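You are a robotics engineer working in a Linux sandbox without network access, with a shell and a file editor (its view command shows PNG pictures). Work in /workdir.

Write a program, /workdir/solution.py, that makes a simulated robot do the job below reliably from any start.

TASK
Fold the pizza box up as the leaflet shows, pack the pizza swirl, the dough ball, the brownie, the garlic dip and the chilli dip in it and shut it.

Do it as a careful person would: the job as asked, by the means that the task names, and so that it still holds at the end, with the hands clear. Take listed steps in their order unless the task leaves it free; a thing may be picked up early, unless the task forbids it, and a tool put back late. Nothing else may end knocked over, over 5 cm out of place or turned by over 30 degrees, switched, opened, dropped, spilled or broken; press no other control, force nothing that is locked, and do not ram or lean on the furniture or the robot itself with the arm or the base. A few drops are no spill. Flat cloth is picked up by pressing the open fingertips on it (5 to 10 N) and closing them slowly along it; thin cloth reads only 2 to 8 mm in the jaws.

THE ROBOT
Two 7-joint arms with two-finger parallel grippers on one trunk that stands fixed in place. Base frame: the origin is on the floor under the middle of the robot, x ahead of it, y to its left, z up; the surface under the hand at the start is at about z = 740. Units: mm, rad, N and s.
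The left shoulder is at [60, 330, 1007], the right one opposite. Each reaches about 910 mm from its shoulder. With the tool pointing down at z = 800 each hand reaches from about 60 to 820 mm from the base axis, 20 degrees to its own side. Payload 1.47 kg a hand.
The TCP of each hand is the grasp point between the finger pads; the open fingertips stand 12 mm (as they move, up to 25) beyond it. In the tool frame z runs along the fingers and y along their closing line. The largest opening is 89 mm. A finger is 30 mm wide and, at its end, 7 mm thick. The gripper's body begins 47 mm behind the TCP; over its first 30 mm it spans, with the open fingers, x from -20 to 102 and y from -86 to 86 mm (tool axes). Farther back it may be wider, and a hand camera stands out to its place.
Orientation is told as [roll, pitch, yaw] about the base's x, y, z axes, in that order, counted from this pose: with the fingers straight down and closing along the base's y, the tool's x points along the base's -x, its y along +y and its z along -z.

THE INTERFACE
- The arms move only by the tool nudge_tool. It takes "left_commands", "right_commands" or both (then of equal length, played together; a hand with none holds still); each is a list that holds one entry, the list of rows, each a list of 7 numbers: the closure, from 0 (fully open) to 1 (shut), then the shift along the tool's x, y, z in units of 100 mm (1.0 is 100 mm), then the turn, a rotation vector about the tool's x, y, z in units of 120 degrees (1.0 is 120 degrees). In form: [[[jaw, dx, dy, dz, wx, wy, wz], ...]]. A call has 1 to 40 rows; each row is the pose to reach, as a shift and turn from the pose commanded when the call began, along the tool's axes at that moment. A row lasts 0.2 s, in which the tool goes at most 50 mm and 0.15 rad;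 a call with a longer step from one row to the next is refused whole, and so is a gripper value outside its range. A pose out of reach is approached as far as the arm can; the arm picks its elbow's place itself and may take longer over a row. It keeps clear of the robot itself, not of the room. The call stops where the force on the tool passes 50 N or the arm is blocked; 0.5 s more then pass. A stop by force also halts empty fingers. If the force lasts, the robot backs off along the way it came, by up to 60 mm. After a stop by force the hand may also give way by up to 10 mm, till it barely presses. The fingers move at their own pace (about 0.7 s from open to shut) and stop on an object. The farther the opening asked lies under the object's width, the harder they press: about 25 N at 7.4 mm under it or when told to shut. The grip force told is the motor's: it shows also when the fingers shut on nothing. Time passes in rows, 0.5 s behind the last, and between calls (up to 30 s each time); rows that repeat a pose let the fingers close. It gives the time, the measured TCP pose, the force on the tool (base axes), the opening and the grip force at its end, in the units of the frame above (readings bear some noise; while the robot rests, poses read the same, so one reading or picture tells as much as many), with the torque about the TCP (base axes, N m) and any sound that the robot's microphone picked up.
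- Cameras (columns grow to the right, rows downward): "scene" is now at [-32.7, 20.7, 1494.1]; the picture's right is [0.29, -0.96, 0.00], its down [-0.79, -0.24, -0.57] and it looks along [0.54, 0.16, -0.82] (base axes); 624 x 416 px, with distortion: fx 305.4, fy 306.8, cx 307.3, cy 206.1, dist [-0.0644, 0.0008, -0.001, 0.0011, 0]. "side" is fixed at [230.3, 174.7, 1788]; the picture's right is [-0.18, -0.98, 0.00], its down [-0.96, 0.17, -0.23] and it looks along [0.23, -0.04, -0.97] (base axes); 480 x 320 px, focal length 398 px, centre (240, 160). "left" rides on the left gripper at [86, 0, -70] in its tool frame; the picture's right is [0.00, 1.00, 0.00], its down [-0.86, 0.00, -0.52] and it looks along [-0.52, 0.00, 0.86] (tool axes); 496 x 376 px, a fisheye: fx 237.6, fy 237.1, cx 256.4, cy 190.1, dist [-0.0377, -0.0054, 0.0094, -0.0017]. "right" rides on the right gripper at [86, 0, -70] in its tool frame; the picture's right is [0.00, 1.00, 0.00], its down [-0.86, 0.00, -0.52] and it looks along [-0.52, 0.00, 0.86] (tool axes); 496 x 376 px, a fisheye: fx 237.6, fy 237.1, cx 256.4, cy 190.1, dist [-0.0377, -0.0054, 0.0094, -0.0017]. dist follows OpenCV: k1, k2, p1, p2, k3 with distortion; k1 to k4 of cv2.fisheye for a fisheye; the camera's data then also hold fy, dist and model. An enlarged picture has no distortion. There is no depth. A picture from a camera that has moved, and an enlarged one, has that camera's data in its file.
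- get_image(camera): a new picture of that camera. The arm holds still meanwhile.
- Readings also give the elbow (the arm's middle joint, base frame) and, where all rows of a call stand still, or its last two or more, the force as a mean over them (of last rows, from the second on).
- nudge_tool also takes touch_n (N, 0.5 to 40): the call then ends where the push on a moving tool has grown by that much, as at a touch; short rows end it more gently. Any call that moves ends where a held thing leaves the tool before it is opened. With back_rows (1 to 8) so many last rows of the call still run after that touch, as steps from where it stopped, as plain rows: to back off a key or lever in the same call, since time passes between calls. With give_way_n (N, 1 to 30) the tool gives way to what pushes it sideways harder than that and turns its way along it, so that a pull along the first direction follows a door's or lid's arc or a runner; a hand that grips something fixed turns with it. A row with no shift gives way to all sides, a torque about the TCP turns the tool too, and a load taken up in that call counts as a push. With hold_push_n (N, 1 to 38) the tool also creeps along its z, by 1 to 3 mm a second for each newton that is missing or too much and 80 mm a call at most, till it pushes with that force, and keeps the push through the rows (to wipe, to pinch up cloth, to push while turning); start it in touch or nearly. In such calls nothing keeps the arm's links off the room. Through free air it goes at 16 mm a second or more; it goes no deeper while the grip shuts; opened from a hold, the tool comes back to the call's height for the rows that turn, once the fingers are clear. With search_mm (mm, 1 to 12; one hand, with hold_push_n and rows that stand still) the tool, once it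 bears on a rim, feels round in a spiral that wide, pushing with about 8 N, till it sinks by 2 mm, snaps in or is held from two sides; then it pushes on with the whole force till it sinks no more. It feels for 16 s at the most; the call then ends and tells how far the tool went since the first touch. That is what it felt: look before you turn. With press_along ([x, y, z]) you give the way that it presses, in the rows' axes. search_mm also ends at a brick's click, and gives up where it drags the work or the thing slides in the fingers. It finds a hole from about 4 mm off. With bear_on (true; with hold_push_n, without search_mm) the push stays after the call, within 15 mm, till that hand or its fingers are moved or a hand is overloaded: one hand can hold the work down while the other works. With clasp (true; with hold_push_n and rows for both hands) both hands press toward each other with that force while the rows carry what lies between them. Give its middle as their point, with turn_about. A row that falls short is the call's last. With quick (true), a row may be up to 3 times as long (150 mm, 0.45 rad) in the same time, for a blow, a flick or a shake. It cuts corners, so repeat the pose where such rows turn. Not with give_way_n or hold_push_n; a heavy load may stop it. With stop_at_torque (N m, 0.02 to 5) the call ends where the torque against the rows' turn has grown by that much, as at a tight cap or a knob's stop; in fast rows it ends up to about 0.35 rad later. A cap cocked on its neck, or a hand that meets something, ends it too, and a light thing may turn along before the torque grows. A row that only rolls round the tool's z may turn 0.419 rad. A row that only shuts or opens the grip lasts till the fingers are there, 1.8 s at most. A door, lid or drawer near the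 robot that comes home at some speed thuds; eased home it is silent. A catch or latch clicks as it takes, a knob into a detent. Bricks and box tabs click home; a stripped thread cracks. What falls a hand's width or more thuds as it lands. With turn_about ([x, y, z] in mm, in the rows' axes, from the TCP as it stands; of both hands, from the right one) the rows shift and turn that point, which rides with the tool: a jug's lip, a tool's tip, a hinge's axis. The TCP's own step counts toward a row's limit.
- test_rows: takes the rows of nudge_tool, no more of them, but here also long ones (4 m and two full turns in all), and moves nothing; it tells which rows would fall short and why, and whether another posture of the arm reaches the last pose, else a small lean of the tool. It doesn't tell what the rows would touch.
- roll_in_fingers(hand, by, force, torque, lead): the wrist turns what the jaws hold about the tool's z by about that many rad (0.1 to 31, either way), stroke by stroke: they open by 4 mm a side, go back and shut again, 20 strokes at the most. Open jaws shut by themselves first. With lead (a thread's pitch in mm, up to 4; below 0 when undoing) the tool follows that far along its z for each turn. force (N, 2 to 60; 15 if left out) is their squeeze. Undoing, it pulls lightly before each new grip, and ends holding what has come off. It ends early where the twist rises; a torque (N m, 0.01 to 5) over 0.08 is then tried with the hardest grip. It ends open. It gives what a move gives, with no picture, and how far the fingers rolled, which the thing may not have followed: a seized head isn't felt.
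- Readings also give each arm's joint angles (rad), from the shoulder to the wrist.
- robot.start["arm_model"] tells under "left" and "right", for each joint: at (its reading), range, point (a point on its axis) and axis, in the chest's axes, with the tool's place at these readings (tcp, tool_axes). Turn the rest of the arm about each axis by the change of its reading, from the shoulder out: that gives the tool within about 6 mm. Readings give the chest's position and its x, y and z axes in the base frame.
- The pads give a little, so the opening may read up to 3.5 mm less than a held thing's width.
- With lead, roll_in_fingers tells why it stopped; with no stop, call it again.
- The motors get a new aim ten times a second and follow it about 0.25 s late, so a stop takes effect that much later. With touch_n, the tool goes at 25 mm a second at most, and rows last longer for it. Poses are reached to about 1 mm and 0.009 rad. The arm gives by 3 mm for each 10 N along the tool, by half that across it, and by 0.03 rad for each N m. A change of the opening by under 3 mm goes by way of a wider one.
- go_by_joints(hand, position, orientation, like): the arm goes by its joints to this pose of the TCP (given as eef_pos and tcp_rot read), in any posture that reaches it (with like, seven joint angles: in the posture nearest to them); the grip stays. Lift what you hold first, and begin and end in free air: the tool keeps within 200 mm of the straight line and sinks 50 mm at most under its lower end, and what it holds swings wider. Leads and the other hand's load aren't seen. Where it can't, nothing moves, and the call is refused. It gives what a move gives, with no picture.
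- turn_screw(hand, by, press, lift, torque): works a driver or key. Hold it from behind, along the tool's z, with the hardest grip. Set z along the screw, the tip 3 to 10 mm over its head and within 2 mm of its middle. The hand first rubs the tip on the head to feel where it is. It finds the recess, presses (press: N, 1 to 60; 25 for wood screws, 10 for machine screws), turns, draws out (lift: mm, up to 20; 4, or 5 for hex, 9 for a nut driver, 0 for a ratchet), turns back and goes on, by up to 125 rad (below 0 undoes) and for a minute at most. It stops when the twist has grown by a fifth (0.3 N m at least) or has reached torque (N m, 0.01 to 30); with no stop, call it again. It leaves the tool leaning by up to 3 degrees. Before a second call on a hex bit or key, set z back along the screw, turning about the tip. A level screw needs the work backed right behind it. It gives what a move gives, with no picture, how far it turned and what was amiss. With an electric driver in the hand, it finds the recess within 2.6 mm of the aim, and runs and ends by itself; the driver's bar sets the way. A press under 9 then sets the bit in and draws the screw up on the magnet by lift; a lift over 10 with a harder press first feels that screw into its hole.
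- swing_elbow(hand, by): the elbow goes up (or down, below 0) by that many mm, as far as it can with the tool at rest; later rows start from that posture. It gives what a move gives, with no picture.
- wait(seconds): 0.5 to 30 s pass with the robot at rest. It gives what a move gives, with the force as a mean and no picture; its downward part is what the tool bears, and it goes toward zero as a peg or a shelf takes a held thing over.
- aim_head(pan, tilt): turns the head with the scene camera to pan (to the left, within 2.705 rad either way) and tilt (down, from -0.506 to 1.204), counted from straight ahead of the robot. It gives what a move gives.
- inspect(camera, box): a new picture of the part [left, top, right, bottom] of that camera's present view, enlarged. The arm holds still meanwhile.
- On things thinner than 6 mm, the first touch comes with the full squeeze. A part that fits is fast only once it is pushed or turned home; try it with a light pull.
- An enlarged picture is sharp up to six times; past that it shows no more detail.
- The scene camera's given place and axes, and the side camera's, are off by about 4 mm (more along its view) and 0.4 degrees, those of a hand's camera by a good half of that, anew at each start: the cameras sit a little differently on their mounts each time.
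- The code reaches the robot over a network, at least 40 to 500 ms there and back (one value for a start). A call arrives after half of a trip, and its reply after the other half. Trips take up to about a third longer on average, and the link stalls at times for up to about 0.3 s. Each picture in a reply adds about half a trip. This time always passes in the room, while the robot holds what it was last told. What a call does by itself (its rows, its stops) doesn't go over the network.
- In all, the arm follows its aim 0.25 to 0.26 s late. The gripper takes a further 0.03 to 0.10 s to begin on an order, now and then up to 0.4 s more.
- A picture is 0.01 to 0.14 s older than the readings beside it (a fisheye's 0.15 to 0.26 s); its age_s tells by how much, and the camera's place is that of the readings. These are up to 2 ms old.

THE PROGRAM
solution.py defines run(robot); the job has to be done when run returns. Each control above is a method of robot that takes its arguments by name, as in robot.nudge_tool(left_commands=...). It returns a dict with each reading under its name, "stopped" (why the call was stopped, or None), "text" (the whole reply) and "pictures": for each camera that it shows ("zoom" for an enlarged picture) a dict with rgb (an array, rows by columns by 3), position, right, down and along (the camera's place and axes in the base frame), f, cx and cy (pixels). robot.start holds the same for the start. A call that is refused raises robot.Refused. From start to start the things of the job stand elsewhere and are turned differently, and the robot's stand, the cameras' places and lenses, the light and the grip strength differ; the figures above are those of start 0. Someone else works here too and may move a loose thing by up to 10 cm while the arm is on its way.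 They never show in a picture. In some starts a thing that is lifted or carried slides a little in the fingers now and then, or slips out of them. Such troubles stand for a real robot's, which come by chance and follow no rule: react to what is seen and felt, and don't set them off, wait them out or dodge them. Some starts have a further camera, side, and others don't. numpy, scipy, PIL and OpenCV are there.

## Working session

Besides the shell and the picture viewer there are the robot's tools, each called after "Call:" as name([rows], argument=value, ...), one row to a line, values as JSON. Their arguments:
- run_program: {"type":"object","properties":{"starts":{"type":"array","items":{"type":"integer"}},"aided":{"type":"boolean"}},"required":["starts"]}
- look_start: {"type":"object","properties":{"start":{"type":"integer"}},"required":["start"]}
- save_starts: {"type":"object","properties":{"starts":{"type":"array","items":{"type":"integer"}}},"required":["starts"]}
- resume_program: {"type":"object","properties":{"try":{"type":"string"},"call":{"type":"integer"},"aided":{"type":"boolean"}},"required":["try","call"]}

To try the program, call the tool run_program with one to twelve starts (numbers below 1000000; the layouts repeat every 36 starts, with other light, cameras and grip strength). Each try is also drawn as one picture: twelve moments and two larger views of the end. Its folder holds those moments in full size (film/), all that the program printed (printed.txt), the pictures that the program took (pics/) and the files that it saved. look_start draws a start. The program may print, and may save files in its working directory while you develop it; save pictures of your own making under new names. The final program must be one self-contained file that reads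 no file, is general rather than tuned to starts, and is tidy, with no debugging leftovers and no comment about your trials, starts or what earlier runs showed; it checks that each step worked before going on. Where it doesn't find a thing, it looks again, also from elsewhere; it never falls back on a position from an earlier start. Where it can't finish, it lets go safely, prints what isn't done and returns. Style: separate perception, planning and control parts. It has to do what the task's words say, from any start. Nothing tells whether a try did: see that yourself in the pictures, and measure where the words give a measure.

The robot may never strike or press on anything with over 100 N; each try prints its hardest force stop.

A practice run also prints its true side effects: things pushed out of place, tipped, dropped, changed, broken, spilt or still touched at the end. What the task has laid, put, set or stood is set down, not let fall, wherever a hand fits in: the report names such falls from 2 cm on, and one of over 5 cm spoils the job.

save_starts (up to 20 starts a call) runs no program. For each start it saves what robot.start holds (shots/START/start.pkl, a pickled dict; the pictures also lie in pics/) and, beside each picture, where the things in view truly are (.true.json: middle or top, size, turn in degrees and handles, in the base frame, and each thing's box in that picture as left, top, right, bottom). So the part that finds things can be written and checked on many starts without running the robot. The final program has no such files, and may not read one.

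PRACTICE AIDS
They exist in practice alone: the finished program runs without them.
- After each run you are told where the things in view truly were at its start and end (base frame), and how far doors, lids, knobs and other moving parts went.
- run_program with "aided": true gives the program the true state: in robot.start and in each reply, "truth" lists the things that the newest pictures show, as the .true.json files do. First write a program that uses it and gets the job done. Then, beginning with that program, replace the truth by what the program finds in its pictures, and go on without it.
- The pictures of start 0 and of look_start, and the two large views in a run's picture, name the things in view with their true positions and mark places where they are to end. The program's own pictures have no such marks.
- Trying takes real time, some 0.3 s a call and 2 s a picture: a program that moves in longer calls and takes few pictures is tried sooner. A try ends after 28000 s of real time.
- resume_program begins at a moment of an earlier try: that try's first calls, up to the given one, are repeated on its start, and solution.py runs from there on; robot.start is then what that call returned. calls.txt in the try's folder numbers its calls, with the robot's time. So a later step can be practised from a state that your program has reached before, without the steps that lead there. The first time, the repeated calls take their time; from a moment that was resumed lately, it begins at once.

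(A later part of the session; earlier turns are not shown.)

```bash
        down, inward, out = ear_path(hand, 1 if "far" in name else -1, 1 if "front" in name else -1)
        self.hands.travel(85, **{hand: down[0]})
        self.hands.move(step=25, **{hand: down[1:]})
        self.hands.move(step=8, rest=2, **{hand: inward})
        self.hands.wait(5)
        resistance = np.linalg.norm(self.hands.force(hand, mean=True))
        self.hands.move(step=15, **{hand: out})
        self.eyes.mark({name: 88})
        print('   ear', name, round(resistance, 1), self.eyes.angle_range(self.look(), name))

    def fold_ears(self):
        hands = self.hands
        self.fold_ear("right", "near back ear")
        hands.let_go("left")
        hands.travel(left=pose((135, -40, 90), -180))
        self.hold("right", RIGHT_HOLDS_TRAY, 34)
        self.look()
        for name in ("far back ear", "far front ear", "near front ear"):
            self.fold_ear("left", name)

    def fold_front(self):
        hands, eyes = self.hands, self.eyes
        self.lift(INNER_WALL, (8, 20, 34, 46, 57))
        hands.release_edge(INNER_WALL)
        under, up, away = front_raise_path()
        hands.move(step=8, left=under)
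        hands.move(step=8, rest=2, left=up)
        hands.move(step=12, left=away)
        eyes.mark({"front wall": 42, "wall top": 10, "inner wall": 14})
        print('   front', eyes.angle_range(self.look(), "front wall"))
        catch, roll = front_roll_path()
        hands.move(step=8, rest=1, left=catch)
        hands.move(step=4, rest=3, left=roll)
        hands.move(step=10, left=[seat_pose(tilt, 19 + 0.2 * tilt, 11) for tilt in (12, 24, 36, 45)])
        hands.move(step=3, left=[seat_pose(45, 23, 11)])
        hands.move(rest=3, left=[seat_pose(45, 23, 6.5)])
        clicks = hands.clicks
        for height in range(20, -5, -3):
            hands.move(step=2, rest=1, left=[seat_pose(45, height, 6.5)])
            print('   seat', height, hands.measured('left')[[0,1,2,6]].round(1), hands.force('left').round(1), hands.clicks)
            if hands.clicks >= clicks + 2 or hands.force("left")[2] > 38:
                break
        hands.move(step=15, rest=1, left=[seat_pose(45, 30, 30), seat_pose(45, 34, 60)])
        hands.move(step=20, left=[pose((0, 100, 90), -180, (-20, 0), 60), pose((0, 190, 130), -180, (0, 0), 60)])
        eyes.mark({"front wall": 90, "wall top": 86, "inner wall": 94, "far side": 89, "near side": 89,
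                   "far front ear": 90, "near front ear": 90}, firm=True)
        print('   front', eyes.angle_range(self.look(), "front wall"))
        if hands.clicks == clicks:
            raise Trouble("the tabs did not click into their slots")
        self.park("right")

    def fold_back(self):
        hands, eyes, crease = self.hands, self.eyes, BACK_WALL
        hands.travel(right=crease.beside(8, 90, 6))
        self.hold("left", LEFT_HOLDS_TRAY, 24)
        self.lift(crease, (1.2, 3, 5.5, 8), 6)
        point, now = hands.edge_angle(crease, hands.lifted_from)
        edge = crease.hinge + (np.linalg.norm(point - crease.hinge) - 2) * crease.along(12)
        hands.move(step=5, right=[crease.pad_at(edge), crease.behind(16)])
        hands.move(step=16, rest=10, right=crease.sweep(20, crease.over))
        eyes.mark({"back wall": 95})
        print('   back', eyes.angle_range(self.look(), "back wall"))
        hands.move(step=20, right=crease.sweep(crease.over, 22) + [changed(crease.behind(22), shift=-45 * Y)])
        eyes.mark({"back wall": 30})
        print('   back', eyes.angle_range(self.look(), "back wall"))

    def lid_arc(self, angles):
        return [changed(LEFT_HOLDS_LID, BACK_HINGE + 148.5 * upright(180 - a) + 2 * upright(90 - a)) for a in angles]

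    def fold_lid(self):
        hands, eyes = self.hands, self.eyes
        hands.let_go("left")
        hands.move(right=[changed(hands.aimed("right"), shift=-40 * Y, height=190)])
        hands.travel(125, left=self.lid_arc([55])[0])
        hands.move(step=8, left=self.lid_arc(range(45, 4, -8)))
        hands.hold_down("left", LEFT_HOLDS_LID, 36)
        tray = eyes.firm
        eyes.angles["back wall"], eyes.firm = 0, ["lid", "flap", "far wing", "near wing"]
        self.fold(FAR_WING, 5)
        self.fold(FLAP, 2)
        self.fold(NEAR_WING, 5)
        hands.travel(right=pose((0, -430, 170), -180, (0, -20)))
        hands.let_go("left")
        hands.move(step=6, left=self.lid_arc(range(8, 50, 8)))
        self.park("left")
        eyes.angles["back wall"], eyes.firm = 20, tray
        print('   back', eyes.angle_range(self.look(), "back wall"))

    # ---- Packing ----

    def spot_food(self, name):
        """Finds a food on the table and measures it from close above with the left hand's camera."""
        eyes, hands, shoulder = self.eyes, self.hands, self.arms["left"].shoulder
        sighting = self.sightings.get(name)
        for lookout in ((430, 420), (600, 430), (450, 200), (450, 420)):
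            if sighting:
                away = unit((sighting.point - shoulder) * (1, 1, 0))
                point = (sighting.point - 55 * away) * (1, 1, 0) + (TABLE_Z + 110) * Z
                yaw = np.degrees(np.arctan2(away[1], away[0])) - 180
                hands.travel(left=self.in_box_frame(point, yaw, reaching_lean(point, shoulder), 70))
                hands.move(rest=1, left=[hands.aimed("left")])
                close = find_food([eyes.view("left")], eyes.tints, name, sighting.point, 40)
                if close:
                    self.sightings[name] = close
                    return close
            hands.travel(left=self.in_box_frame((*lookout, TABLE_Z + 190), -180, opening=FULL_OPENING))
            hands.move(rest=1, left=[hands.aimed("left")])
            sighting = find_food([eyes.view("left"), eyes.view("scene")], eyes.tints, name, vec(520, 380), 400)
        raise Trouble(f"the {name} is not to be seen")

    def pick(self, name):
        """Takes hold of a food. Gives the grasp and how high the fingertips are over its underside, or None."""
        hands = self.hands
        sighting = self.spot_food(name)
        others = [(s.point, FOODS[n].length / 2) for n, s in self.sightings.items() if n != name]
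        grasp = choose_grasp(name, sighting, self.arms["left"].shoulder, others)
        down = self.in_box_frame(sighting.point, grasp.yaw, grasp.lean, grasp.width + 20)
        hands.travel(70, left=changed(down, height=46))
        touched = hands.move(step=4, touch=2.5, left=[changed(down, height=-2)])
        ground = hands.measured("left")[2]
        print('   pick', name, sighting.point.round(1), round(sighting.score,2), sighting.yaw, grasp, touched, round(ground, 1))
        if ground > BOARD + 9:
            return None
        grip = changed(down, height=ground + 6)
        hands.move(left=[grip])
        for squeeze in (3.5, 9):
            hands.move(step=5, rest=3, left=[changed(grip, opening=grasp.width - squeeze)])
            print('     grip', hands.opening('left'), hands.reading["left_finger_force"], hands.force('left').round(1))
            if hands.reading["left_finger_force"] > 5:
                return grasp
        hands.move(left=[grip])
        return None

    def pack_one(self, name):
        hands = self.hands
        grasp = self.pick(name)
        if grasp is None:
            return False
        grip = hands.aimed("left")
        lean = turn(Z, -180 - grasp.yaw)[:2, :2] @ grasp.lean
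        hands.carrying = True
        try:
            hands.move(step=10, left=[changed(grip, shift=15 * Z)])
            hands.move(step=25, left=[changed(grip, height=CARRY_HEIGHT)])
            self.look()
            slot = pose((*SLOTS[name], CARRY_HEIGHT), -180, lean, grip[6])
            hands.move(step=25, left=[slot])
            hands.move(step=12, left=[changed(slot, height=26)])
            touched = hands.move(step=2, touch=2, left=[changed(slot, height=1)])
        except Slipped:
            return False
        finally:
            hands.carrying = False
        down = hands.measured("left")
        print('     place', touched, down[:3].round(1), hands.force('left').round(1))
        hands.move(step=3, rest=2, left=[changed(slot, height=down[2] + 0.5, opening=down[6] + 8)])
        hands.move(step=15, left=[changed(hands.aimed("left"), height=CARRY_HEIGHT)])
        return True

    def pack(self):
        eyes = self.eyes
        views = [eyes.view("left"), eyes.view("scene")]
        self.sightings = {n: s for n in FOODS if (s := find_food(views, eyes.tints, n, vec(520, 450), 330))}
        for name in FOODS:
            if not any(self.pack_one(name) for _ in range(4)):
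                raise Trouble(f"the {name} could not be put in the box")
            self.sightings.pop(name)
            self.packed.append(name)
        self.hands.travel(left=pose((-55, 0, 130), -180, opening=FULL_OPENING))
        views = self.look()
        for name in FOODS:
            s = find_food(views[1:2], eyes.tints, name, eyes.frame.origin, 95, CARD)
            print('   in box', name, s and (eyes.frame.from_base(s.point).round(), round(s.score, 2)))

    # ---- Shutting ----

    def shut(self):
        hands, eyes = self.hands, self.eyes
        hands.travel(left=pose((0, 135, 90), -180, (0, 45)))
        least, most = eyes.angle_range(self.look(), "back wall", 80)
        print('   lid', least, most)
        hands.move(step=15, left=[pose((0, 115, 38), -180, (0, 60)), pose((0, 102.5, 38), -180, (0, 60))])
        start = max(least - 4, 8)
        entry = under_lid(start, min(60, 15 + 2 * start))
        hands.travel(170, right=changed(entry, shift=-45 * Y + 10 * Z))
        hands.move(step=15, right=[entry] + [under_lid(a, min(60, 15 + 2 * a)) for a in np.linspace(start + 8, 90, 9)])
        hands.move(step=10, rest=1, right=LID_LOWERING)
        hands.move(step=15, left=[pose((0, 125, 38), -180, (0, 60)), pose((0, 150, 125), -180, (0, 50), 30)])
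        hands.move(step=15, left=[changed(on_flap(25, 62, 23, 50), shift=(0, 12, 12))])
        hands.move(step=4, rest=1, left=FLAP_TUCKING)
        print('   tuck', hands.force('left').round(1), hands.force('right').round(1))
        hands.move(step=6, right=LID_FOLLOWING)
        hands.move(step=8, left=[front_pose((0, 105, 78), 34, 55), front_pose((0, 115, 110), 34, 40)])
        press = pose((0, 66, 100), -180, (0, 20))
        hands.move(step=12, left=[press])
        touched = hands.move(step=4, touch=6, rest=2, left=[changed(press, height=57)])
        print('   press', touched, hands.measured('left')[:3].round(1), hands.force('left').round(1))
        hands.move(step=15, right=[pad_pose((0, -115, 35), -Y, -180, 43, 85), pad_pose((0, -220, 160), -Y, -180, 20, 85)])
        hands.move(step=20, left=[changed(press, height=110), pose((0, 210, 150), -180, opening=FULL_OPENING)])
        eyes.mark({"back wall": 89, "lid": 91, "flap": 88, "far wing": 95, "near wing": 95})
        views = self.look()
        print('   shut', eyes.angle_range(views, "lid", 100), eyes.angle_range(views, "flap", 100))

    def withdraw(self):
        self.hands.let_go(*HANDS)


def run(robot):
    job = Job(robot)
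    steps = job.steps()
    for i, (name, step) in enumerate(steps):
        try:
            step()
        except (Trouble, robot.Refused) as trouble:
            print(f"Could not {name}: {trouble}")
            print("Not done: " + "; ".join(name for name, _ in steps[i:]))
            job.withdraw()
            return
    print("The box is folded, packed and shut.")
E
cd /workdir; cat > dev/t6.py <<'E'
import pickle,time
exec(''.join(open(f'src/{n}.py').read() for n in ('p0_model','p1_see','p2_plan','p3_ctl','p4_job')))
np.set_printoptions(precision=0,suppress=True,linewidth=200)
rooms=pickle.load(open('dev/rooms.pkl','rb')); s=pickle.load(open('shots/2/start.pkl','rb')); arms={h:ArmModel(s,h) for h in HANDS}
for i,(d,f) in rooms.items():
    room=Room.__new__(Room); room.__dict__=d; out=f'{i} e{room.edge:.0f} {vec(*f)}'; t0=time.time()
    for needs in (TRAY_NEEDS,LID_NEEDS):
        g=choose_place(room,arms,needs,Frame(*f)); ol=np.concatenate([PANELS[name].rim[::6] for name in needs.panels])
        sp=[np.linalg.norm((g.to_base(np.c_[p,np.zeros(len(p))])-arms[h].shoulder)[:,:2],axis=1) for h,p in needs.wrists.items()]
        out+=f' | {vec(g.x,g.y,g.yaw)} ol{room.clearance(g.to_base(ol)).min():.0f} cl{room.clearance(g.to_base(needs.clear)).min():.0f} tb{room.inland(g.to_base(needs.on_table)).min():.0f} r{np.concatenate(sp).min():.0f}-{np.concatenate(sp).max():.0f}'
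    print(out,'%.1f'%(time.time()-t0))
E
python3 dev/t6.py
```

```text
0 e240 [401.  62.  -8.] | [464.  84.   0.] ol8 cl8 tb58 r285-695 | [440. 108.   0.] ol38 cl4 tb46 r404-639 3.5
1 e240 [435. 174.  -3.] | [424. 168.  -3.] ol4 cl-8 tb17 r215-634 | [428. 212.   0.] ol46 cl4 tb34 r433-665 3.1
2 e292 [478. 121.   2.] | [480. 120.   3.] ol8 cl26 tb21 r282-694 | [448. 156.   0.] ol48 cl4 tb2 r430-662 2.9
3 e188 [368. 183.   4.] | [392. 168.  -3.] ol4 cl-12 tb37 r184-604 | [388. 212.   0.] ol39 cl4 tb46 r399-629 2.7
4 e292 [467.  96. -33.] | [460.  76.   0.] ol8 cl30 tb2 r286-694 | [448. 116.   0.] ol48 cl4 tb2 r415-649 2.3
5 e184 [370. 110.  20.] | [376.  72.   6.] ol4 cl-4 tb25 r233-607 | [412. 112.   0.] ol20 cl4 tb74 r380-614 2.2
6 e196 [329. 255.  -1.] | [452.  16.  15.] ol-16 cl13 tb92 r339-678 | [428. 260.   0.] ol11 cl4 tb78 r410-687 2.3
7 e230 [381. 182.   3.] | [464. 120.  -3.] ol4 cl-4 tb70 r269-687 | [440. 164.   0.] ol40 cl4 tb54 r427-657 2.9
8 e288 [447. 233.  18.] | [484. 168.   0.] ol4 cl-4 tb30 r270-689 | [444. 212.   0.] ol48 cl4 tb2 r447-679 2.8
9 e236 [453.  91. -23.] | [456.  80.   0.] ol8 cl4 tb54 r281-689 | [440. 116.   0.] ol40 cl4 tb50 r407-642 2.6
10 e284 [449. 176.  26.] | [492. 176.   0.] ol8 cl44 tb42 r276-695 | [440. 216.   0.] ol48 cl4 tb2 r441-678 2.6
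11 e284 [461. 121. -15.] | [484. 132.   3.] ol12 cl22 tb33 r280-695 | [440. 164.   0.] ol48 cl4 tb2 r427-657 2.5
12 e340 [508. 205. -36.] | [508. 180.  12.] ol4 cl6 tb3 r285-696 | [560. 208. -15.] ol36 cl4 tb0 r490-697 2.9
13 e188 [413.  51. -13.] | [428. 116.  -6.] ol4 cl-4 tb75 r240-658 | [420. 148.   0.] ol8 cl4 tb77 r402-633 2.9
14 e188 [464. 188. -26.] | [456. 196.  -6.] ol6 cl-4 tb101 r245-660 | [432. 212.   0.] ol9 cl4 tb90 r436-669 3.0
15 e288 [417. 288.  12.] | [484. 268.  -9.] ol36 cl4 tb30 r283-685 | [456. 264.  -3.] ol44 cl4 tb-0 r428-695 3.7
16 e240 [451. 134.  15.] | [472. 124.   0.] ol4 cl4 tb66 r273-690 | [440. 168.   0.] ol48 cl4 tb46 r429-659 3.7
17 e230 [366. 187.  15.] | [396.   8.  -9.] ol-12 cl-11 tb-0 r279-682 | [412. 212.   0.] ol48 cl4 tb28 r419-650 3.3
18 e336 [475. 169.   8.] | [500. 200.   3.] ol8 cl8 tb-0 r276-696 | [532. 160.  -9.] ol36 cl4 tb0 r467-691 3.6
19 e292 [618. 188.  -1.] | [492. 176.   0.] ol12 cl44 tb34 r276-695 | [448. 212.   0.] ol48 cl4 tb2 r450-683 2.8
20 e190 [459. 190.  -9.] | [424. 240. -15.] ol20 cl-8 tb72 r235-649 | [432. 212.   0.] ol9 cl4 tb87 r436-669 3.4
21 e232 [410. 179.  22.] | [400.  16.  -9.] ol-16 cl-17 tb2 r276-681 | [432. 264.   0.] ol48 cl4 tb46 r412-692 3.2
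22 e288 [536. 127.   3.] | [460.  76.   0.] ol12 cl20 tb6 r286-694 | [444. 112.   0.] ol48 cl4 tb2 r410-644 4.6
23 e236 [428. 259. -10.] | [464. 228.   0.] ol4 cl-4 tb60 r241-658 | [432. 264.   0.] ol44 cl4 tb42 r412-692 3.2
24 e336 [482. 166.  -3.] | [500. 144.   9.] ol20 cl-17 tb-2 r290-699 | [532. 164.  -9.] ol40 cl4 tb1 r469-692 3.3
25 e436 [651.  45. -34.] | [584. 188.  15.] ol-68 cl-46 tb-16 r355-766 | [644.  68. -15.] ol4 cl-26 tb-12 r518-748 3.7
26 e188 [418. 113.  11.] | [444. 112.   3.] ol4 cl4 tb89 r254-662 | [440. 156.   0.] ol40 cl4 tb98 r423-654 3.4
27 e288 [467. 181.  25.] | [456. 220.  12.] ol4 cl-11 tb3 r224-639 | [472. 268.  -6.] ol47 cl4 tb2 r436-693 4.0
28 e236 [416. 133. -17.] | [480. 168.  -9.] ol4 cl4 tb78 r277-693 | [440. 212.   0.] ol35 cl4 tb50 r443-676 3.3
29 e292 [473. 130. -32.] | [476. 120.   0.] ol4 cl12 tb18 r279-695 | [448. 164.   0.] ol48 cl4 tb2 r434-665 3.1
30 e188 [369. 122.  18.] | [472. 144.   0.] ol4 cl-4 tb118 r266-684 | [432. 164.   0.] ol34 cl4 tb90 r420-650 2.8
31 e188 [373. 208.  -1.] | [372. 272. -15.] ol16 cl-20 tb20 r194-663 | [400. 244.   0.] ol21 cl4 tb58 r392-654 3.5
32 e192 [482. 165.  -3.] | [464.  16.  12.] ol-9 cl18 tb107 r342-696 | [436. 260.   0.] ol16 cl4 tb90 r417-694 3.5
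33 e240 [511. 158. -10.] | [476. 136.  -3.] ol11 cl4 tb69 r274-693 | [440. 164.   0.] ol38 cl4 tb46 r427-657 2.6
34 e292 [552. 250. -25.] | [500. 228.  -3.] ol11 cl21 tb41 r282-695 | [476. 264.  -6.] ol44 cl-4 tb2 r441-695 2.5
35 e288 [469. 215. -17.] | [488. 252.  -9.] ol24 cl4 tb34 r284-681 | [456. 264.  -3.] ol40 cl-4 tb-0 r428-695 2.9
```

```bash
cd /workdir; ls; wc -l src/*; cat src/p0_model.py
```

```text
dev
geo.py
lay0.png
lay1.png
leaf.png
pics
rect.png
runs
sheet_scene0.png
sheet_scene1.png
sheet_side0.png
sheet_side1.png
shots
solution.py
src
start0
summ.py
v.png
  213 src/p0_model.py
  397 src/p1_see.py
  288 src/p2_plan.py
  234 src/p3_ctl.py
  345 src/p4_job.py
 1477 total
"""Fold a flat pizza box, pack five things in it and shut it, with two arms.

The file has five parts: models (card, arms), perception, planning, control and the job.

Box frame: origin on the table under the middle of the box's floor, Y toward the front wall,
X toward the far side wall, Z up. Lengths are in mm, angles in degrees, forces in N.
"""
import re
from collections import namedtuple

import cv2
import numpy as np
from scipy.optimize import least_squares
from scipy.spatial.transform import Rotation

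# =============================================================================================
# Models
# =============================================================================================

HANDS = ("left", "right")
TABLE_Z = 740.0
CARD = 3.0
X, Y, Z = np.eye(3)


class Trouble(Exception):
    """A step did not work."""


def vec(*values):
    return np.array(values, float)


def sin(angle):
    return np.sin(np.radians(angle))


def cos(angle):
    return np.cos(np.radians(angle))


def unit(v):
    return v / np.maximum(np.linalg.norm(v, axis=-1, keepdims=True), 1e-9)


def turn(axis, angle):
    return Rotation.from_rotvec(np.asarray(axis) * np.radians(angle)).as_matrix()


def wrap(angle, middle=0.0):
    return (angle - middle + 180) % 360 - 180 + middle


class Frame:
    """A place and a heading on the table."""

    def __init__(self, x=0.0, y=0.0, yaw=0.0):
        self.x, self.y, self.yaw = x, y, yaw
        self.origin = vec(x, y, TABLE_Z)
        self.axes = turn(Z, yaw)

    def to_base(self, points):
        return np.asarray(points, float) @ self.axes.T + self.origin

    def from_base(self, points):
        return (np.asarray(points, float) - self.origin) @ self.axes

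    def gap(self, other):
        """How far the two frames' boxes lie apart, the turn counted at the lid."""
        return np.hypot(self.x - other.x, self.y - other.y) + 4 * abs(wrap(self.yaw - other.yaw))


class Panel:
    """One flat piece of the blank, with the crease that joins it to its parent."""

    def __init__(self, parent, hinge, out, outline):
        self.parent, self.hinge, self.out = parent, vec(*hinge, CARD / 2), out
        self.outline = np.array(outline, float)
        self.length = np.max((self.outline - self.hinge[:2]) @ out[:2])
        sense = np.sign(cv2.contourArea(self.outline.astype(np.float32), True))
        rim, normal = [], []
        for a, b in zip(self.outline, np.roll(self.outline, -1, 0)):
            count = max(1, round(np.linalg.norm(b - a) / 4))
            along = unit(b - a)
            rim += [a + (b - a) * (i + 0.5) / count for i in range(count)]
            normal += [sense * vec(along[1], -along[0])] * count
        self.rim = np.c_[rim, np.zeros(len(rim))]
        self.normal = np.c_[normal, np.zeros(len(rim))]
        low, high = self.outline.min(0), self.outline.max(0)
        grid = np.mgrid[low[0] + 2:high[0]:7, low[1] + 2:high[1]:7].reshape(2, -1).T
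        inner = [p for p in grid if cv2.pointPolygonTest(self.outline.astype(np.float32), tuple(p), True) > 1.5]
        self.face = np.c_[np.r_[inner, (self.rim - 1.5 * self.normal)[:, :2]], np.full(len(inner) + len(rim), CARD / 2)]


def die_cut():
    """The blank's panels, parents first."""
    def strip(half, y0, y1):
        return [(-half, y0), (half, y0), (half, y1), (-half, y1)]

    tabbed = [(87.2, 206.7), (67, 206.7), (65, 209.8), (36, 209.8), (34, 206.7)]
    panels = {
        "floor": Panel(None, (0, 0), Y, strip(91.5, -96.5, 96.5)),
        "front wall": Panel("floor", (0, 96.5), Y, strip(92.5, 96.5, 149.5)),
        "wall top": Panel("front wall", (0, 149.5), Y, strip(88.7, 149.5, 156.3)),
        "inner wall": Panel("wall top", (0, 156.3), Y, [(-87.2, 156.3), (87.2, 156.3)] + tabbed + [(-x, y) for x, y in tabbed[::-1]]),
        "back wall": Panel("floor", (0, -96.5), -Y, strip(91.4, -149.7, -96.5)),
        "lid": Panel("back wall", (0, -149.7), -Y, strip(88.2, -333, -149.7)),
        "flap": Panel("lid", (0, -333), -Y, [(-82, -333), (82, -333), (70.5, -377.5), (-70.5, -377.5)]),
    }
    side = [(91.5, -93.5), (144.4, -93.5), (144.4, 93.5), (91.5, 93.5)]
    ear = [(94.8, 93.3), (142.4, 93.3), (142.4, 133), (132.6, 153), (94.8, 153)]
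    wing = [(87, -156), (97, -158.4), (105, -164.5), (114, -174), (123, -188.5), (131.8, -205), (131.8, -309),
            (87, -326)]
    for name, s in (("far", 1), ("near", -1)):
        panels[f"{name} side"] = Panel("floor", (91.5 * s, 0), s * X, np.multiply(side, (s, 1)))
        panels[f"{name} wing"] = Panel("lid", (87 * s, -260), s * X, np.multiply(wing, (s, 1)))
        for end, e in (("front", 1), ("back", -1)):
            panels[f"{name} {end} ear"] = Panel(f"{name} side", (118 * s, 93.3 * e), e * Y, np.multiply(ear, (s, e)))
    return panels


PANELS = die_cut()


def folded(angles):
    """For each panel, the rotation and shift that carry it from the flat blank to its place."""
    places = {}
    for name, panel in PANELS.items():
        rot, shift = places.get(panel.parent, (np.eye(3), np.zeros(3)))
        own = turn(np.cross(panel.out, Z), angles.get(name, 0.0))
        places[name] = rot @ own, rot @ (panel.hinge - own @ panel.hinge) + shift
    return places


def placed(places, name, points):
    rot, shift = places[name]
    return points @ rot.T + shift


def carried_by(name):
    """A panel and all that hang on it."""
    return [name] + [n for child, p in PANELS.items() if p.parent == name for n in carried_by(child)]


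Food = namedtuple("Food", "length width height")
FOODS = {
    "pizza swirl": Food(53, 53, 23),
    "dough ball": Food(46, 46, 29),
    "brownie": Food(48, 42, 21),
    "garlic dip": Food(47, 47, 24),
    "chilli dip": Food(47, 47, 24),
}
BOARD = 10.0

TOOL_DOWN = np.diag([-1.0, 1.0, -1.0])
FULL_OPENING = 89.0


def finger_reach(opening):
    """How far the fingertips stand beyond the TCP: the fingers swing on parallel links."""
    return np.sqrt(55 ** 2 - (opening / 2 - 9.035) ** 2) - 30.04


class ArmModel:
    """Kinematics and springiness of one arm."""

    JOINT_GIVE = vec(0.8, 1.2, 1.3, 0.8, 1.5, 2.0, 1.0) * 1e-6

    def __init__(self, start, hand):
        model, chest = start["arm_model"][hand], vec(*start["chest position"])
        self.zero, self.axes = vec(*model["at"]), unit(np.array(model["axis"], float))
        self.points = np.array(model["point"]) + chest
        self.tcp = vec(*model["tcp"]) + chest
        self.shoulder = self.points[0]

    def chain(self, joints):
        """The joints' axes and points, and the TCP, at these joint angles."""
        rot, shift, axes, points = np.eye(3), np.zeros(3), [], []
        for axis, point, change in zip(self.axes, self.points, np.array(joints) - self.zero):
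            axes.append(rot @ axis)
            points.append(rot @ point + shift)
            step = Rotation.from_rotvec(axes[-1] * change).as_matrix()
            rot, shift = step @ rot, step @ (shift - points[-1]) + points[-1]
        return np.array(axes), np.array(points), rot @ self.tcp + shift

    def give(self, joints):
        """How far the tool yields to a force, in mm per N, as a matrix in base axes."""
        axes, points, tcp = self.chain(joints)
        jacobian = np.cross(axes, tcp + 22 * unit(tcp - points[6]) - points).T
        return jacobian @ np.diag(self.JOINT_GIVE) @ jacobian.T + 0.2 * np.eye(3)


def tool_pose(reading, hand):
    rot = Rotation.from_euler("xyz", reading[f"{hand}_tcp_rot"]).as_matrix() @ TOOL_DOWN
    return vec(*reading[f"{hand}_eef_pos"]), rot


def robot_capsules(arms, reading):
    """Both arms and grippers as (end, end, radius, owner), for telling what they hide."""
    capsules = []
    for hand, arm in arms.items():
        _, p, _ = arm.chain(reading[f"{hand}_joint angles"])
        tcp, rot = tool_pose(reading, hand)
        half = reading[f"{hand}_width"] / 2
        capsules += [(p[0] - 270 * Z, p[0], 75, None), (p[0], p[3], 85, None), (p[3], p[4], 95, None),
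                     (p[4], p[6], 65, hand)]
        parts = [((0, -35, -72), (0, 35, -72), 38, None), ((0, -25, -120), (0, 25, -120), 42, hand),
                 ((86, 0, -70), (30, 0, -110), 24, hand), ((-70, 0, -100), (-30, 0, -120), 24, hand)]
        for s in (-1, 1):
            parts += [((0, s * (half + 4), 16), (0, s * (half + 8), -20), 19, None),
                      ((0, s * (half + 14), -20), (0, s * (half / 2 + 36), -50), 22, None)]
        capsules += [(tcp + rot @ a, tcp + rot @ b, r, owner) for a, b, r, owner in parts]
    return capsules
```

```bash
cd /workdir; cat src/p1_see.py
```

```text
# =============================================================================================
# Perception
# =============================================================================================

class View:
    """One picture with its camera. `mounts` holds each camera's estimated mounting error."""

    def __init__(self, camera, picture, reading, arms, mounts):
        self.camera, self.data, self.mounts = camera, picture, mounts
        self.rgb = cv2.GaussianBlur(picture["rgb"].astype(np.float32), (0, 0), 0.7)
        self.warmth = (self.rgb[..., 0] - self.rgb[..., 2]) / (self.rgb.sum(-1) + 15)
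        self.axes = np.array([picture[k] for k in ("right", "down", "along")], float)
        self.position = vec(*picture["position"])
        self.capsules = [c[:3] for c in robot_capsules(arms, reading) if c[3] != camera]

    def rays(self, points):
        error = self.mounts[self.camera]
        return ((points - self.position) @ self.axes.T - error[:3]) @ turn(error[3:], 1)

    def project(self, points):
        x, y, z = np.moveaxis(self.rays(points), -1, 0)
        data = self.data
        if data.get("model") == "fisheye":
            r = np.maximum(np.hypot(x, y), 1e-9)
            t = np.minimum(np.arctan2(r, z), 1.5)
            scale = t * (1 + sum(k * t ** (2 * i + 2) for i, k in enumerate(data["dist"]))) / r
            u, v = x * scale, y * scale
        else:
            u, v = np.clip(x / np.maximum(z, 1), -1.8, 1.8), np.clip(y / np.maximum(z, 1), -1.8, 1.8)
            if "dist" in data:
                k1, k2, p1, p2, k3 = data["dist"]
                r2 = u * u + v * v
                radial = 1 + k1 * r2 + k2 * r2 ** 2 + k3 * r2 ** 3
                u, v = (u * radial + 2 * p1 * u * v + p2 * (r2 + 2 * u * u),
                        v * radial + p1 * (r2 + 2 * v * v) + 2 * p2 * u * v)
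        return np.stack([data["f"] * u + data["cx"], data.get("fy", data["f"]) * v + data["cy"]], -1)

    def pixels_per_mm(self, points):
        return self.data["f"] / np.linalg.norm(points - self.position, axis=-1)

    def sees(self, points):
        """Which points lie in the picture and are not hidden by the robot."""
        size = np.array(self.rgb.shape[1::-1])
        pixels = self.project(points)
        ok = np.all((pixels > 3) & (pixels < size - 4), -1)
        if self.data.get("model") == "fisheye":
            ok &= unit(self.rays(points))[..., 2] > cos(58)
        sight = points - self.position
        length = np.linalg.norm(sight, axis=-1)
        sight = sight / length[..., None]
        for a, b, radius in self.capsules:
            for centre in np.linspace(a, b, int(2 * np.linalg.norm(b - a) / radius) + 2) - self.position:
                depth = np.clip(sight @ centre, 0, length)
                ok &= centre @ centre - 2 * depth * (sight @ centre) + depth ** 2 > radius ** 2
        return ok

    @staticmethod
    def sample(image, pixels):
        grid = pixels.astype(np.float32).reshape(len(pixels), -1, 2)
        values = cv2.remap(image, grid, None, cv2.INTER_LINEAR, borderMode=cv2.BORDER_REPLICATE)
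        return values.reshape(pixels.shape[:-1] + image.shape[2:])

    def cardness(self, frame):
        """A picture that is 1 on brown card and 0 on grey things, scaled by the levels near the box."""
        points = frame.to_base(np.mgrid[-200:200:8, -380:260:8, 2:3].reshape(3, -1).T)
        warmth = self.sample(self.warmth, self.project(points))[self.sees(points)]
        if len(warmth) < 50:
            return np.zeros_like(self.warmth)
        grey = np.percentile(self.warmth[self.rgb.sum(-1) > 100], 10)
        brown = grey + 0.18
        for _ in range(3):
            warm = warmth > (grey + brown) / 2
            grey = np.median(warmth[~warm]) if (~warm).sum() > 20 else grey
            brown = np.median(warmth[warm]) if warm.sum() > 20 else brown
        return (self.warmth - grey) / max(brown - grey, 0.12)

    def colours(self, points):
        """log(R/B), log(R/G) and the log of the brightness at these points."""
        r, g, b = np.moveaxis(np.log(self.sample(self.rgb, self.project(points)) + 4), -1, 0)
        return np.stack([r - b, r - g, (r + g + b) / 3], -1)

    def silhouette(self, frame, angles, names):
        mask, places = np.zeros(self.warmth.shape, np.uint8), folded(angles)
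        for name in names:
            for height in (0, CARD):
                pixels = self.project(frame.to_base(placed(places, name, PANELS[name].rim + height * Z)))
                cv2.fillPoly(mask, [np.round(pixels * 8).astype(np.int32)], 255, shift=3)
        return mask


def table_grid(xs, ys, height):
    """Base-frame points of a level grid; rows run along x."""
    return np.stack(np.broadcast_arrays(xs[:, None], ys[None, :], TABLE_Z + height), -1).astype(float)


def search_box(views, angles, guess, yaws, radius):
    """Coarse pose of the box: its shadow on the table plane is matched to where the card shows."""
    step, half = 4.0, 420
    xs = guess.x + np.arange(-half - radius, half + radius + 1, step)
    ys = guess.y + np.arange(-half - radius, half + radius + 1, step)
    grid, places = table_grid(xs, ys, CARD), folded(angles)
    evidence = [((2 * np.clip(v.sample(v.cardness(guess), v.project(grid)), 0, 1) - 1) * v.sees(grid)).astype(np.float32)
                for v in views]
    best = (-np.inf, guess)
    for yaw in yaws:
        frame, score = Frame(guess.x, guess.y, yaw), 0
        for view, seen in zip(views, evidence):
            shape = np.zeros((int(2 * half / step) + 1,) * 2, np.float32)
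            for name, panel in PANELS.items():
                points = frame.to_base(placed(places, name, panel.rim + CARD * Z))
                drop = np.maximum(view.position[2] - points[:, 2:], 20)
                shadow = view.position + (points - view.position) * (view.position[2] - TABLE_Z - CARD) / drop
                cells = (shadow - frame.origin + half)[:, 1::-1] / step
                cv2.fillPoly(shape, [np.round(cells).astype(np.int32)], 1)
            score = score + cv2.matchTemplate(seen, 2 * shape - cv2.dilate(shape, np.ones((11, 11))), cv2.TM_CCORR)
        i, j = np.unravel_index(np.argmax(score), score.shape)
        if score[i, j] > best[0]:
            best = (score[i, j], Frame(xs[i] + half, ys[j] + half, yaw))
    return best[1]


Edges = namedtuple("Edges", "view points normals pixels weights expected")


def match_edges(view, frame, angles, firm, gate):
    """Finds in the picture the outline of the firm panels, within `gate` mm of where it is expected."""
    places, cardness = folded(angles), view.cardness(frame)
    low, high, outer, ahead = (np.concatenate([placed(places, n, offset(PANELS[n])) for n in firm]) for offset in (
        lambda p: p.rim, lambda p: p.rim + CARD * Z, lambda p: p.rim + p.normal,
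        lambda p: p.rim + np.cross(Z, p.normal)))
    at_low, at_high, at_outer, at_ahead = (view.project(frame.to_base(p)) for p in (low, high, outer, ahead))
    normals = unit(at_ahead - at_low)[:, ::-1] * (1, -1)
    normals *= np.sign(np.sum(normals * (at_outer - at_low), 1))[:, None]
    upper = (np.sum(normals * (at_high - at_low), 1) > 0)[:, None]
    points, pixels = np.where(upper, high, low), np.where(upper, at_high, at_low)
    scale = view.pixels_per_mm(frame.to_base(points))
    span = np.maximum(2.5 * scale, 2.0)

    def along(image, offsets):
        return view.sample(image, pixels[:, None] + normals[:, None] * offsets[..., None])

    loose = view.silhouette(frame, angles, [n for n in PANELS if n not in firm])
    clear = view.sample(cv2.distanceTransform(255 - loose, cv2.DIST_L2, 3), pixels) > 10 * scale
    keep = along(view.silhouette(frame, angles, firm), span[:, None] * vec(0.7, 1.5, 3)).max(1) < 128
    keep &= clear & view.sees(frame.to_base(points))
    offsets = np.maximum(gate * scale, 1.5)[:, None] * np.linspace(-1, 1, 25)
    level = along(cardness, offsets) - 0.5
    falls = (level[:, :-1] > 0) & (level[:, 1:] <= 0)
    falls &= (along(cardness, offsets - span[:, None]) > 0.65)[:, :-1]
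    falls &= (along(cardness, offsets + span[:, None]) < 0.35)[:, 1:]
    i, k = np.arange(len(points)), np.argmin(np.where(falls, np.abs(offsets[:, :-1]), np.inf), 1)
    share = level[i, k] / np.maximum(level[i, k] - level[i, k + 1], 1e-6)
    found = pixels + normals * (offsets[i, k] + share * (offsets[i, k + 1] - offsets[i, k]))[:, None]
    ok = keep & falls.any(1)
    return Edges(view, points[ok], normals[ok], found[ok], 1 / np.hypot(0.4, 0.5 * scale[ok]), keep.sum())


def fit_box(views, angles, firm, guess, calibrate=False):
    """The pose that lays the model's outline on the pictures' edges, or None where they don't bear it out.

    With `calibrate`, the mounting errors of the cameras are fitted along with it.
    """
    mounts = views[0].mounts
    cameras = sorted({v.camera for v in views}) if calibrate else []
    spread = np.concatenate([[30, 30, 10]] + [vec(3, 3, 3, 0.3, 0.3, 0.3) * (0.6 if c in HANDS else 1) for c in cameras])
    prior = np.r_[guess.x, guess.y, guess.yaw, np.zeros(6 * len(cameras))]
    values = np.concatenate([prior[:3]] + [mounts[c] for c in cameras])

    def misfit(trial, matches):
        for i, camera in enumerate(cameras):
            mounts[camera] = trial[3 + 6 * i:9 + 6 * i]
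        frame = Frame(*trial[:3])
        errors = np.concatenate([np.sum((m.view.project(frame.to_base(m.points)) - m.pixels) * m.normals, 1) * m.weights
                                 for m in matches])
        return np.r_[errors / (1 + errors ** 2 / 2) ** 0.25 / 3, (trial - prior) / spread]

    for gate in (14, 8, 4, 2.5):
        matches = [match_edges(v, Frame(*values[:3]), angles, firm, gate) for v in views]
        result = least_squares(misfit, values, args=(matches,), x_scale=spread, max_nfev=12)
        values = result.x
    misfit(values, matches)
    doubt = np.sqrt(np.diag(np.linalg.inv(result.jac[:, :3].T @ result.jac[:, :3])))
    share = sum(len(m.points) for m in matches) / max(1, sum(m.expected for m in matches))
    return Frame(*values[:3]) if share > 0.45 and max(doubt[0], doubt[1], 3 * doubt[2]) < 1.0 else None


def possible_angles(views, frame, angles, name, candidates):
    """The candidate angles at which a panel would not cover anything that shows as bare table."""
    pictures = [v.cardness(frame) for v in views]
    bare = []
    for angle in candidates:
        places = folded({**angles, name: angle})
        parts = [name] if "side" in name else [n for n in carried_by(name) if "wing" not in n or n == name]
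        points = frame.to_base(np.concatenate([placed(places, n, PANELS[n].face) for n in parts]))
        misses = np.any([(v.sample(c, v.project(points)) < 0.3) & v.sees(points) for v, c in zip(views, pictures)], 0)
        bare.append(misses.mean())
    return candidates[np.array(bare) < min(bare) + 0.02]


def blur(image, sigma):
    return cv2.GaussianBlur(image, (0, 0), sigma)


def ramp(values, zero, one):
    return np.clip((values - zero) / (one - zero), 0, 1)


def flat_depth(frame, points):
    """How deep points of the table lie inside the flat blank's outline; negative outside."""
    cell, corner = 2.0, vec(-200, -430)
    mask = np.zeros((200, 350), np.uint8)
    for panel in PANELS.values():
        cv2.fillPoly(mask, [np.round((panel.outline - corner)[:, ::-1] / cell).astype(np.int32)], 1)
    mask = cv2.morphologyEx(mask, cv2.MORPH_CLOSE, np.ones((5, 5)))
    depth = cv2.distanceTransform(mask, cv2.DIST_L2, 3) - cv2.distanceTransform(1 - mask, cv2.DIST_L2, 3)
    return cell * View.sample(depth, (frame.from_base(points)[..., :2] - corner)[..., ::-1] / cell)


def table_tints(views, frame):
    """For each camera, the colour of the bare table around the flat blank."""
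    points = frame.to_base(np.mgrid[-190:190:5, -400:240:5, 0:1].reshape(3, -1).T)
    points = points[np.abs(flat_depth(frame, points) + 20) < 14]
    return {camera: np.median(np.concatenate([v.colours(points)[v.sees(points)] for v in views if v.camera == camera]), 0)
            for camera in {v.camera for v in views}}


class Room:
    """The table's near edge and what stands on the table, seen while the blank lies flat."""

    CELL = 4.0

    def __init__(self, views, frame, tints):
        self.xs, self.ys = np.arange(80, 1000, self.CELL), np.arange(-600, 800, self.CELL)
        grid = table_grid(self.xs, self.ys, 0)
        depth = flat_depth(frame, grid)
        seen = [cv2.erode(v.sees(grid).astype(np.uint8), np.ones((3, 3))) > 0 for v in views]
        colours = [blur(v.colours(grid) - tints[v.camera], 0.8) for v in views]
        self.edge, self.slope = self.find_edge(seen, colours, depth, frame)
        plain, odd = np.zeros(depth.shape), np.zeros(depth.shape)
        for visible, colour in zip(seen, colours):
            table = np.hypot(colour[..., 0], colour[..., 1]) < 0.045
            card = np.hypot(colour[..., 0] - 0.52, colour[..., 1] - 0.2) < 0.12
            between = (np.abs(colour[..., 1] - 0.385 * colour[..., 0]) < 0.03) & (colour[..., 0] < 0.6)
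            usual = np.where(np.abs(depth) < 9, between, np.where(depth > 0, card, table))
            plain += visible & usual
            odd += visible & ~usual
        blocked = ((odd > 1.5 * plain) & (self.inland(grid) > 12)).astype(np.uint8)
        blocked = cv2.morphologyEx(blocked, cv2.MORPH_OPEN, np.ones((4, 4)))
        self.blocked = cv2.morphologyEx(blocked, cv2.MORPH_CLOSE, np.ones((7, 7)))
        self.distance = self.CELL * (cv2.distanceTransform(1 - self.blocked, cv2.DIST_L2, 5)
                                     - cv2.distanceTransform(self.blocked, cv2.DIST_L2, 5))

    def find_edge(self, seen, colours, depth, frame):
        """The farthest long line short of the blank's middle at which the picture turns from dark to light."""
        usable = [visible & (depth < -8) for visible in seen]
        rise = sum(ok * np.clip(np.gradient(c[..., 2], axis=0), 0, 0.08) for ok, c in zip(usable, colours))
        rise = (rise / np.maximum(sum(usable), 1)).astype(np.float32)
        slopes, starts = np.linspace(-0.2, 0.2, 41), np.arange(100, frame.x - 20, 2.0)
        rows = (starts[:, None, None] + slopes[:, None] * self.ys - self.xs[0]) / self.CELL
        score = View.sample(rise, np.stack(np.broadcast_arrays(np.arange(len(self.ys)), rows), -1)).sum(-1)
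        slope = np.argmax(score.max(0))
        line = score[:, slope]
        peaks = (line > 0.5 * line.max()) & (line >= np.roll(line, 1)) & (line >= np.roll(line, -1))
        return starts[peaks][-1], slopes[slope]

    def inland(self, points):
        """How far points lie beyond the table's near edge."""
        return points[..., 0] - self.edge - self.slope * points[..., 1]

    def clearance(self, points):
        """How far points lie from the nearest thing on the table."""
        i = np.clip(np.round((points[..., 0] - self.xs[0]) / self.CELL).astype(int), 0, len(self.xs) - 1)
        j = np.clip(np.round((points[..., 1] - self.ys[0]) / self.CELL).astype(int), 0, len(self.ys) - 1)
        return self.distance[i, j]


Sighting = namedtuple("Sighting", "point yaw score")


def food_likeness(name, colour, cell):
    """How much each pixel looks like the top of this food, or like the rim of this dip."""
    if name in ("pizza swirl", "dough ball"):
        colour = blur(colour, 2 / cell)
    warm, red, light = np.moveaxis(colour, -1, 0)
    redder_than_card = red - 0.385 * warm
    if name == "pizza swirl":
        return ramp(warm, 0.62, 0.85) * ramp(red, 0.28, 0.36)
    if name == "dough ball":
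        return ramp(warm, 0.54, 0.66) * ramp(redder_than_card, 0.025, -0.005) * ramp(red, 0.17, 0.21)
    if name == "brownie":
        return ramp(redder_than_card, 0.03, 0.07) * ramp(light - blur(light, 40 / cell), -0.15, -0.4)
    return ramp(-red, 0.02, 0.14) if name == "garlic dip" else ramp(redder_than_card, 0.06, 0.2)


def food_pattern(name, yaw, cell):
    """A filter that adds up what belongs to the food and takes off what lies beside it."""
    food = FOODS[name]
    x, y = cell * np.mgrid[-int(44 / cell):int(44 / cell) + 1, -int(44 / cell):int(44 / cell) + 1]
    beyond = np.hypot(x, y) - food.length / 2
    if name == "brownie":
        beyond = np.maximum(abs(x * cos(yaw) + y * sin(yaw)) - food.length / 2,
                            abs(y * cos(yaw) - x * sin(yaw)) - food.width / 2)
    own = ramp(beyond, 0, -2) * (ramp(beyond, -7, -5) if "dip" in name else 1)
    beside = ramp(beyond, -1, 1) * (beyond < 8) + ((beyond < -9) if "dip" in name else 0)
    return (own / own.sum() - beside / beside.sum()).astype(np.float32)


def find_food(views, tints, name, around, radius, ground=BOARD):
    """The best sighting of a food within `radius` of a base-frame point, or None."""
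    cell, food = 1.0 if radius < 100 else 2.0, FOODS[name]
    xs, ys = (c + np.arange(-radius - 45, radius + 46, cell) for c in around[:2])
    grid = table_grid(xs, ys, ground + food.height * (1 if "dip" in name else 0.55))
    likeness, weight = 0, 1e-6
    for view in views:
        sharpness = view.sees(grid) * view.pixels_per_mm(grid) ** 2
        likeness = likeness + sharpness * food_likeness(name, view.colours(grid) - tints[view.camera], cell)
        weight = weight + sharpness
    likeness = (likeness / weight).astype(np.float32)
    best = None
    for yaw in (range(0, 180, 3 if radius < 100 else 15) if name == "brownie" else [0]):
        score = cv2.filter2D(likeness, -1, food_pattern(name, yaw, cell), borderType=cv2.BORDER_CONSTANT)
        score[np.hypot(grid[..., 0] - around[0], grid[..., 1] - around[1]) > radius] = 0
        i, j = np.unravel_index(np.argmax(score), score.shape)
        if score[i, j] > (best.score if best else 0.42):
            best = Sighting(grid[i, j], yaw, score[i, j])
    return best


class Eyes:
    """Takes the pictures and keeps track of the box: its pose and the angles of its creases."""

    def __init__(self, robot, arms):
        self.robot, self.arms = robot, arms
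        self.mounts = {camera: np.zeros(6) for camera in ("scene",) + HANDS}
        self.frame, self.angles, self.firm = Frame(450, 100, 0), {}, list(PANELS)
        self.tints, self.room, self.scene = {}, None, None

    def view(self, camera):
        reading = self.robot.get_image(camera=camera)
        view = View(camera, reading["pictures"][camera], reading, self.arms, self.mounts)
        if camera == "scene":
            self.scene = view
        return view

    def close_up(self, points):
        """An enlarged scene picture that holds these base-frame points."""
        size = np.array(self.scene.rgb.shape[1::-1])
        pixels = self.scene.project(points)
        half = size / 2 * np.clip(np.max(np.ptp(pixels, axis=0) / size) * 1.15, 0.17, 1)
        middle = np.clip((pixels.min(0) + pixels.max(0)) / 2, half, size - half)
        reading = self.robot.inspect(camera="scene", box=[int(v) for v in np.r_[middle - half, middle + half]])
        return View("scene", reading["pictures"]["zoom"], reading, self.arms, self.mounts)

    def box_views(self, hands=HANDS):
        places = folded(self.angles)
        outline = np.concatenate([placed(places, name, PANELS[name].rim) for name in self.firm])
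        return [self.close_up(self.frame.to_base(outline))] + [self.view(hand) for hand in hands]

    def find_blank(self):
        """Searches the table for the flat blank; tells whether it was found."""
        views = [self.view(camera) for camera in self.mounts]
        guess = search_box(views, {}, self.frame, np.arange(-88, 89, 4), 360)
        frame = fit_box(views, {}, self.firm, guess, calibrate=True)
        self.frame = frame or self.frame
        return views if frame else None

    def calibrate(self, views):
        """Fits the cameras' mounts to pictures of the flat blank, and maps the table around it."""
        frame = fit_box(views, {}, self.firm, self.frame, calibrate=True)
        if frame:
            self.frame, self.tints = frame, table_tints(views, frame)
            self.room = Room(views, frame, self.tints)
        return frame is not None

    def locate(self, hands=HANDS):
        """Measures the box's pose anew, searching for it if it has moved. Gives the pictures, or None."""
        views = self.box_views(hands)
        frame = fit_box(views, self.angles, self.firm, self.frame)
        if frame is None:
            wide = [self.view("scene")] + views[1:]
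            guess = search_box(wide, self.angles, self.frame, self.frame.yaw + np.arange(-42, 43, 3), 140)
            frame = fit_box(wide, self.angles, self.firm, guess)
        self.frame = frame or self.frame
        return views if frame else None

    def angle_range(self, views, name, highest=130):
        """The least and the greatest angle at which the pictures allow a panel to stand."""
        allowed = possible_angles(views, self.frame, self.angles, name, np.arange(0, highest + 1, 2))
        return allowed.min(), allowed.max()

    def mark(self, angles, firm=False):
        """Notes new angles of creases, and whether those panels stand exactly enough to measure the box by."""
        self.angles.update(angles)
        moved = [n for name in angles for n in carried_by(name)]
        self.firm = [n for n in self.firm if n not in moved] + (list(angles) if firm else [])
```

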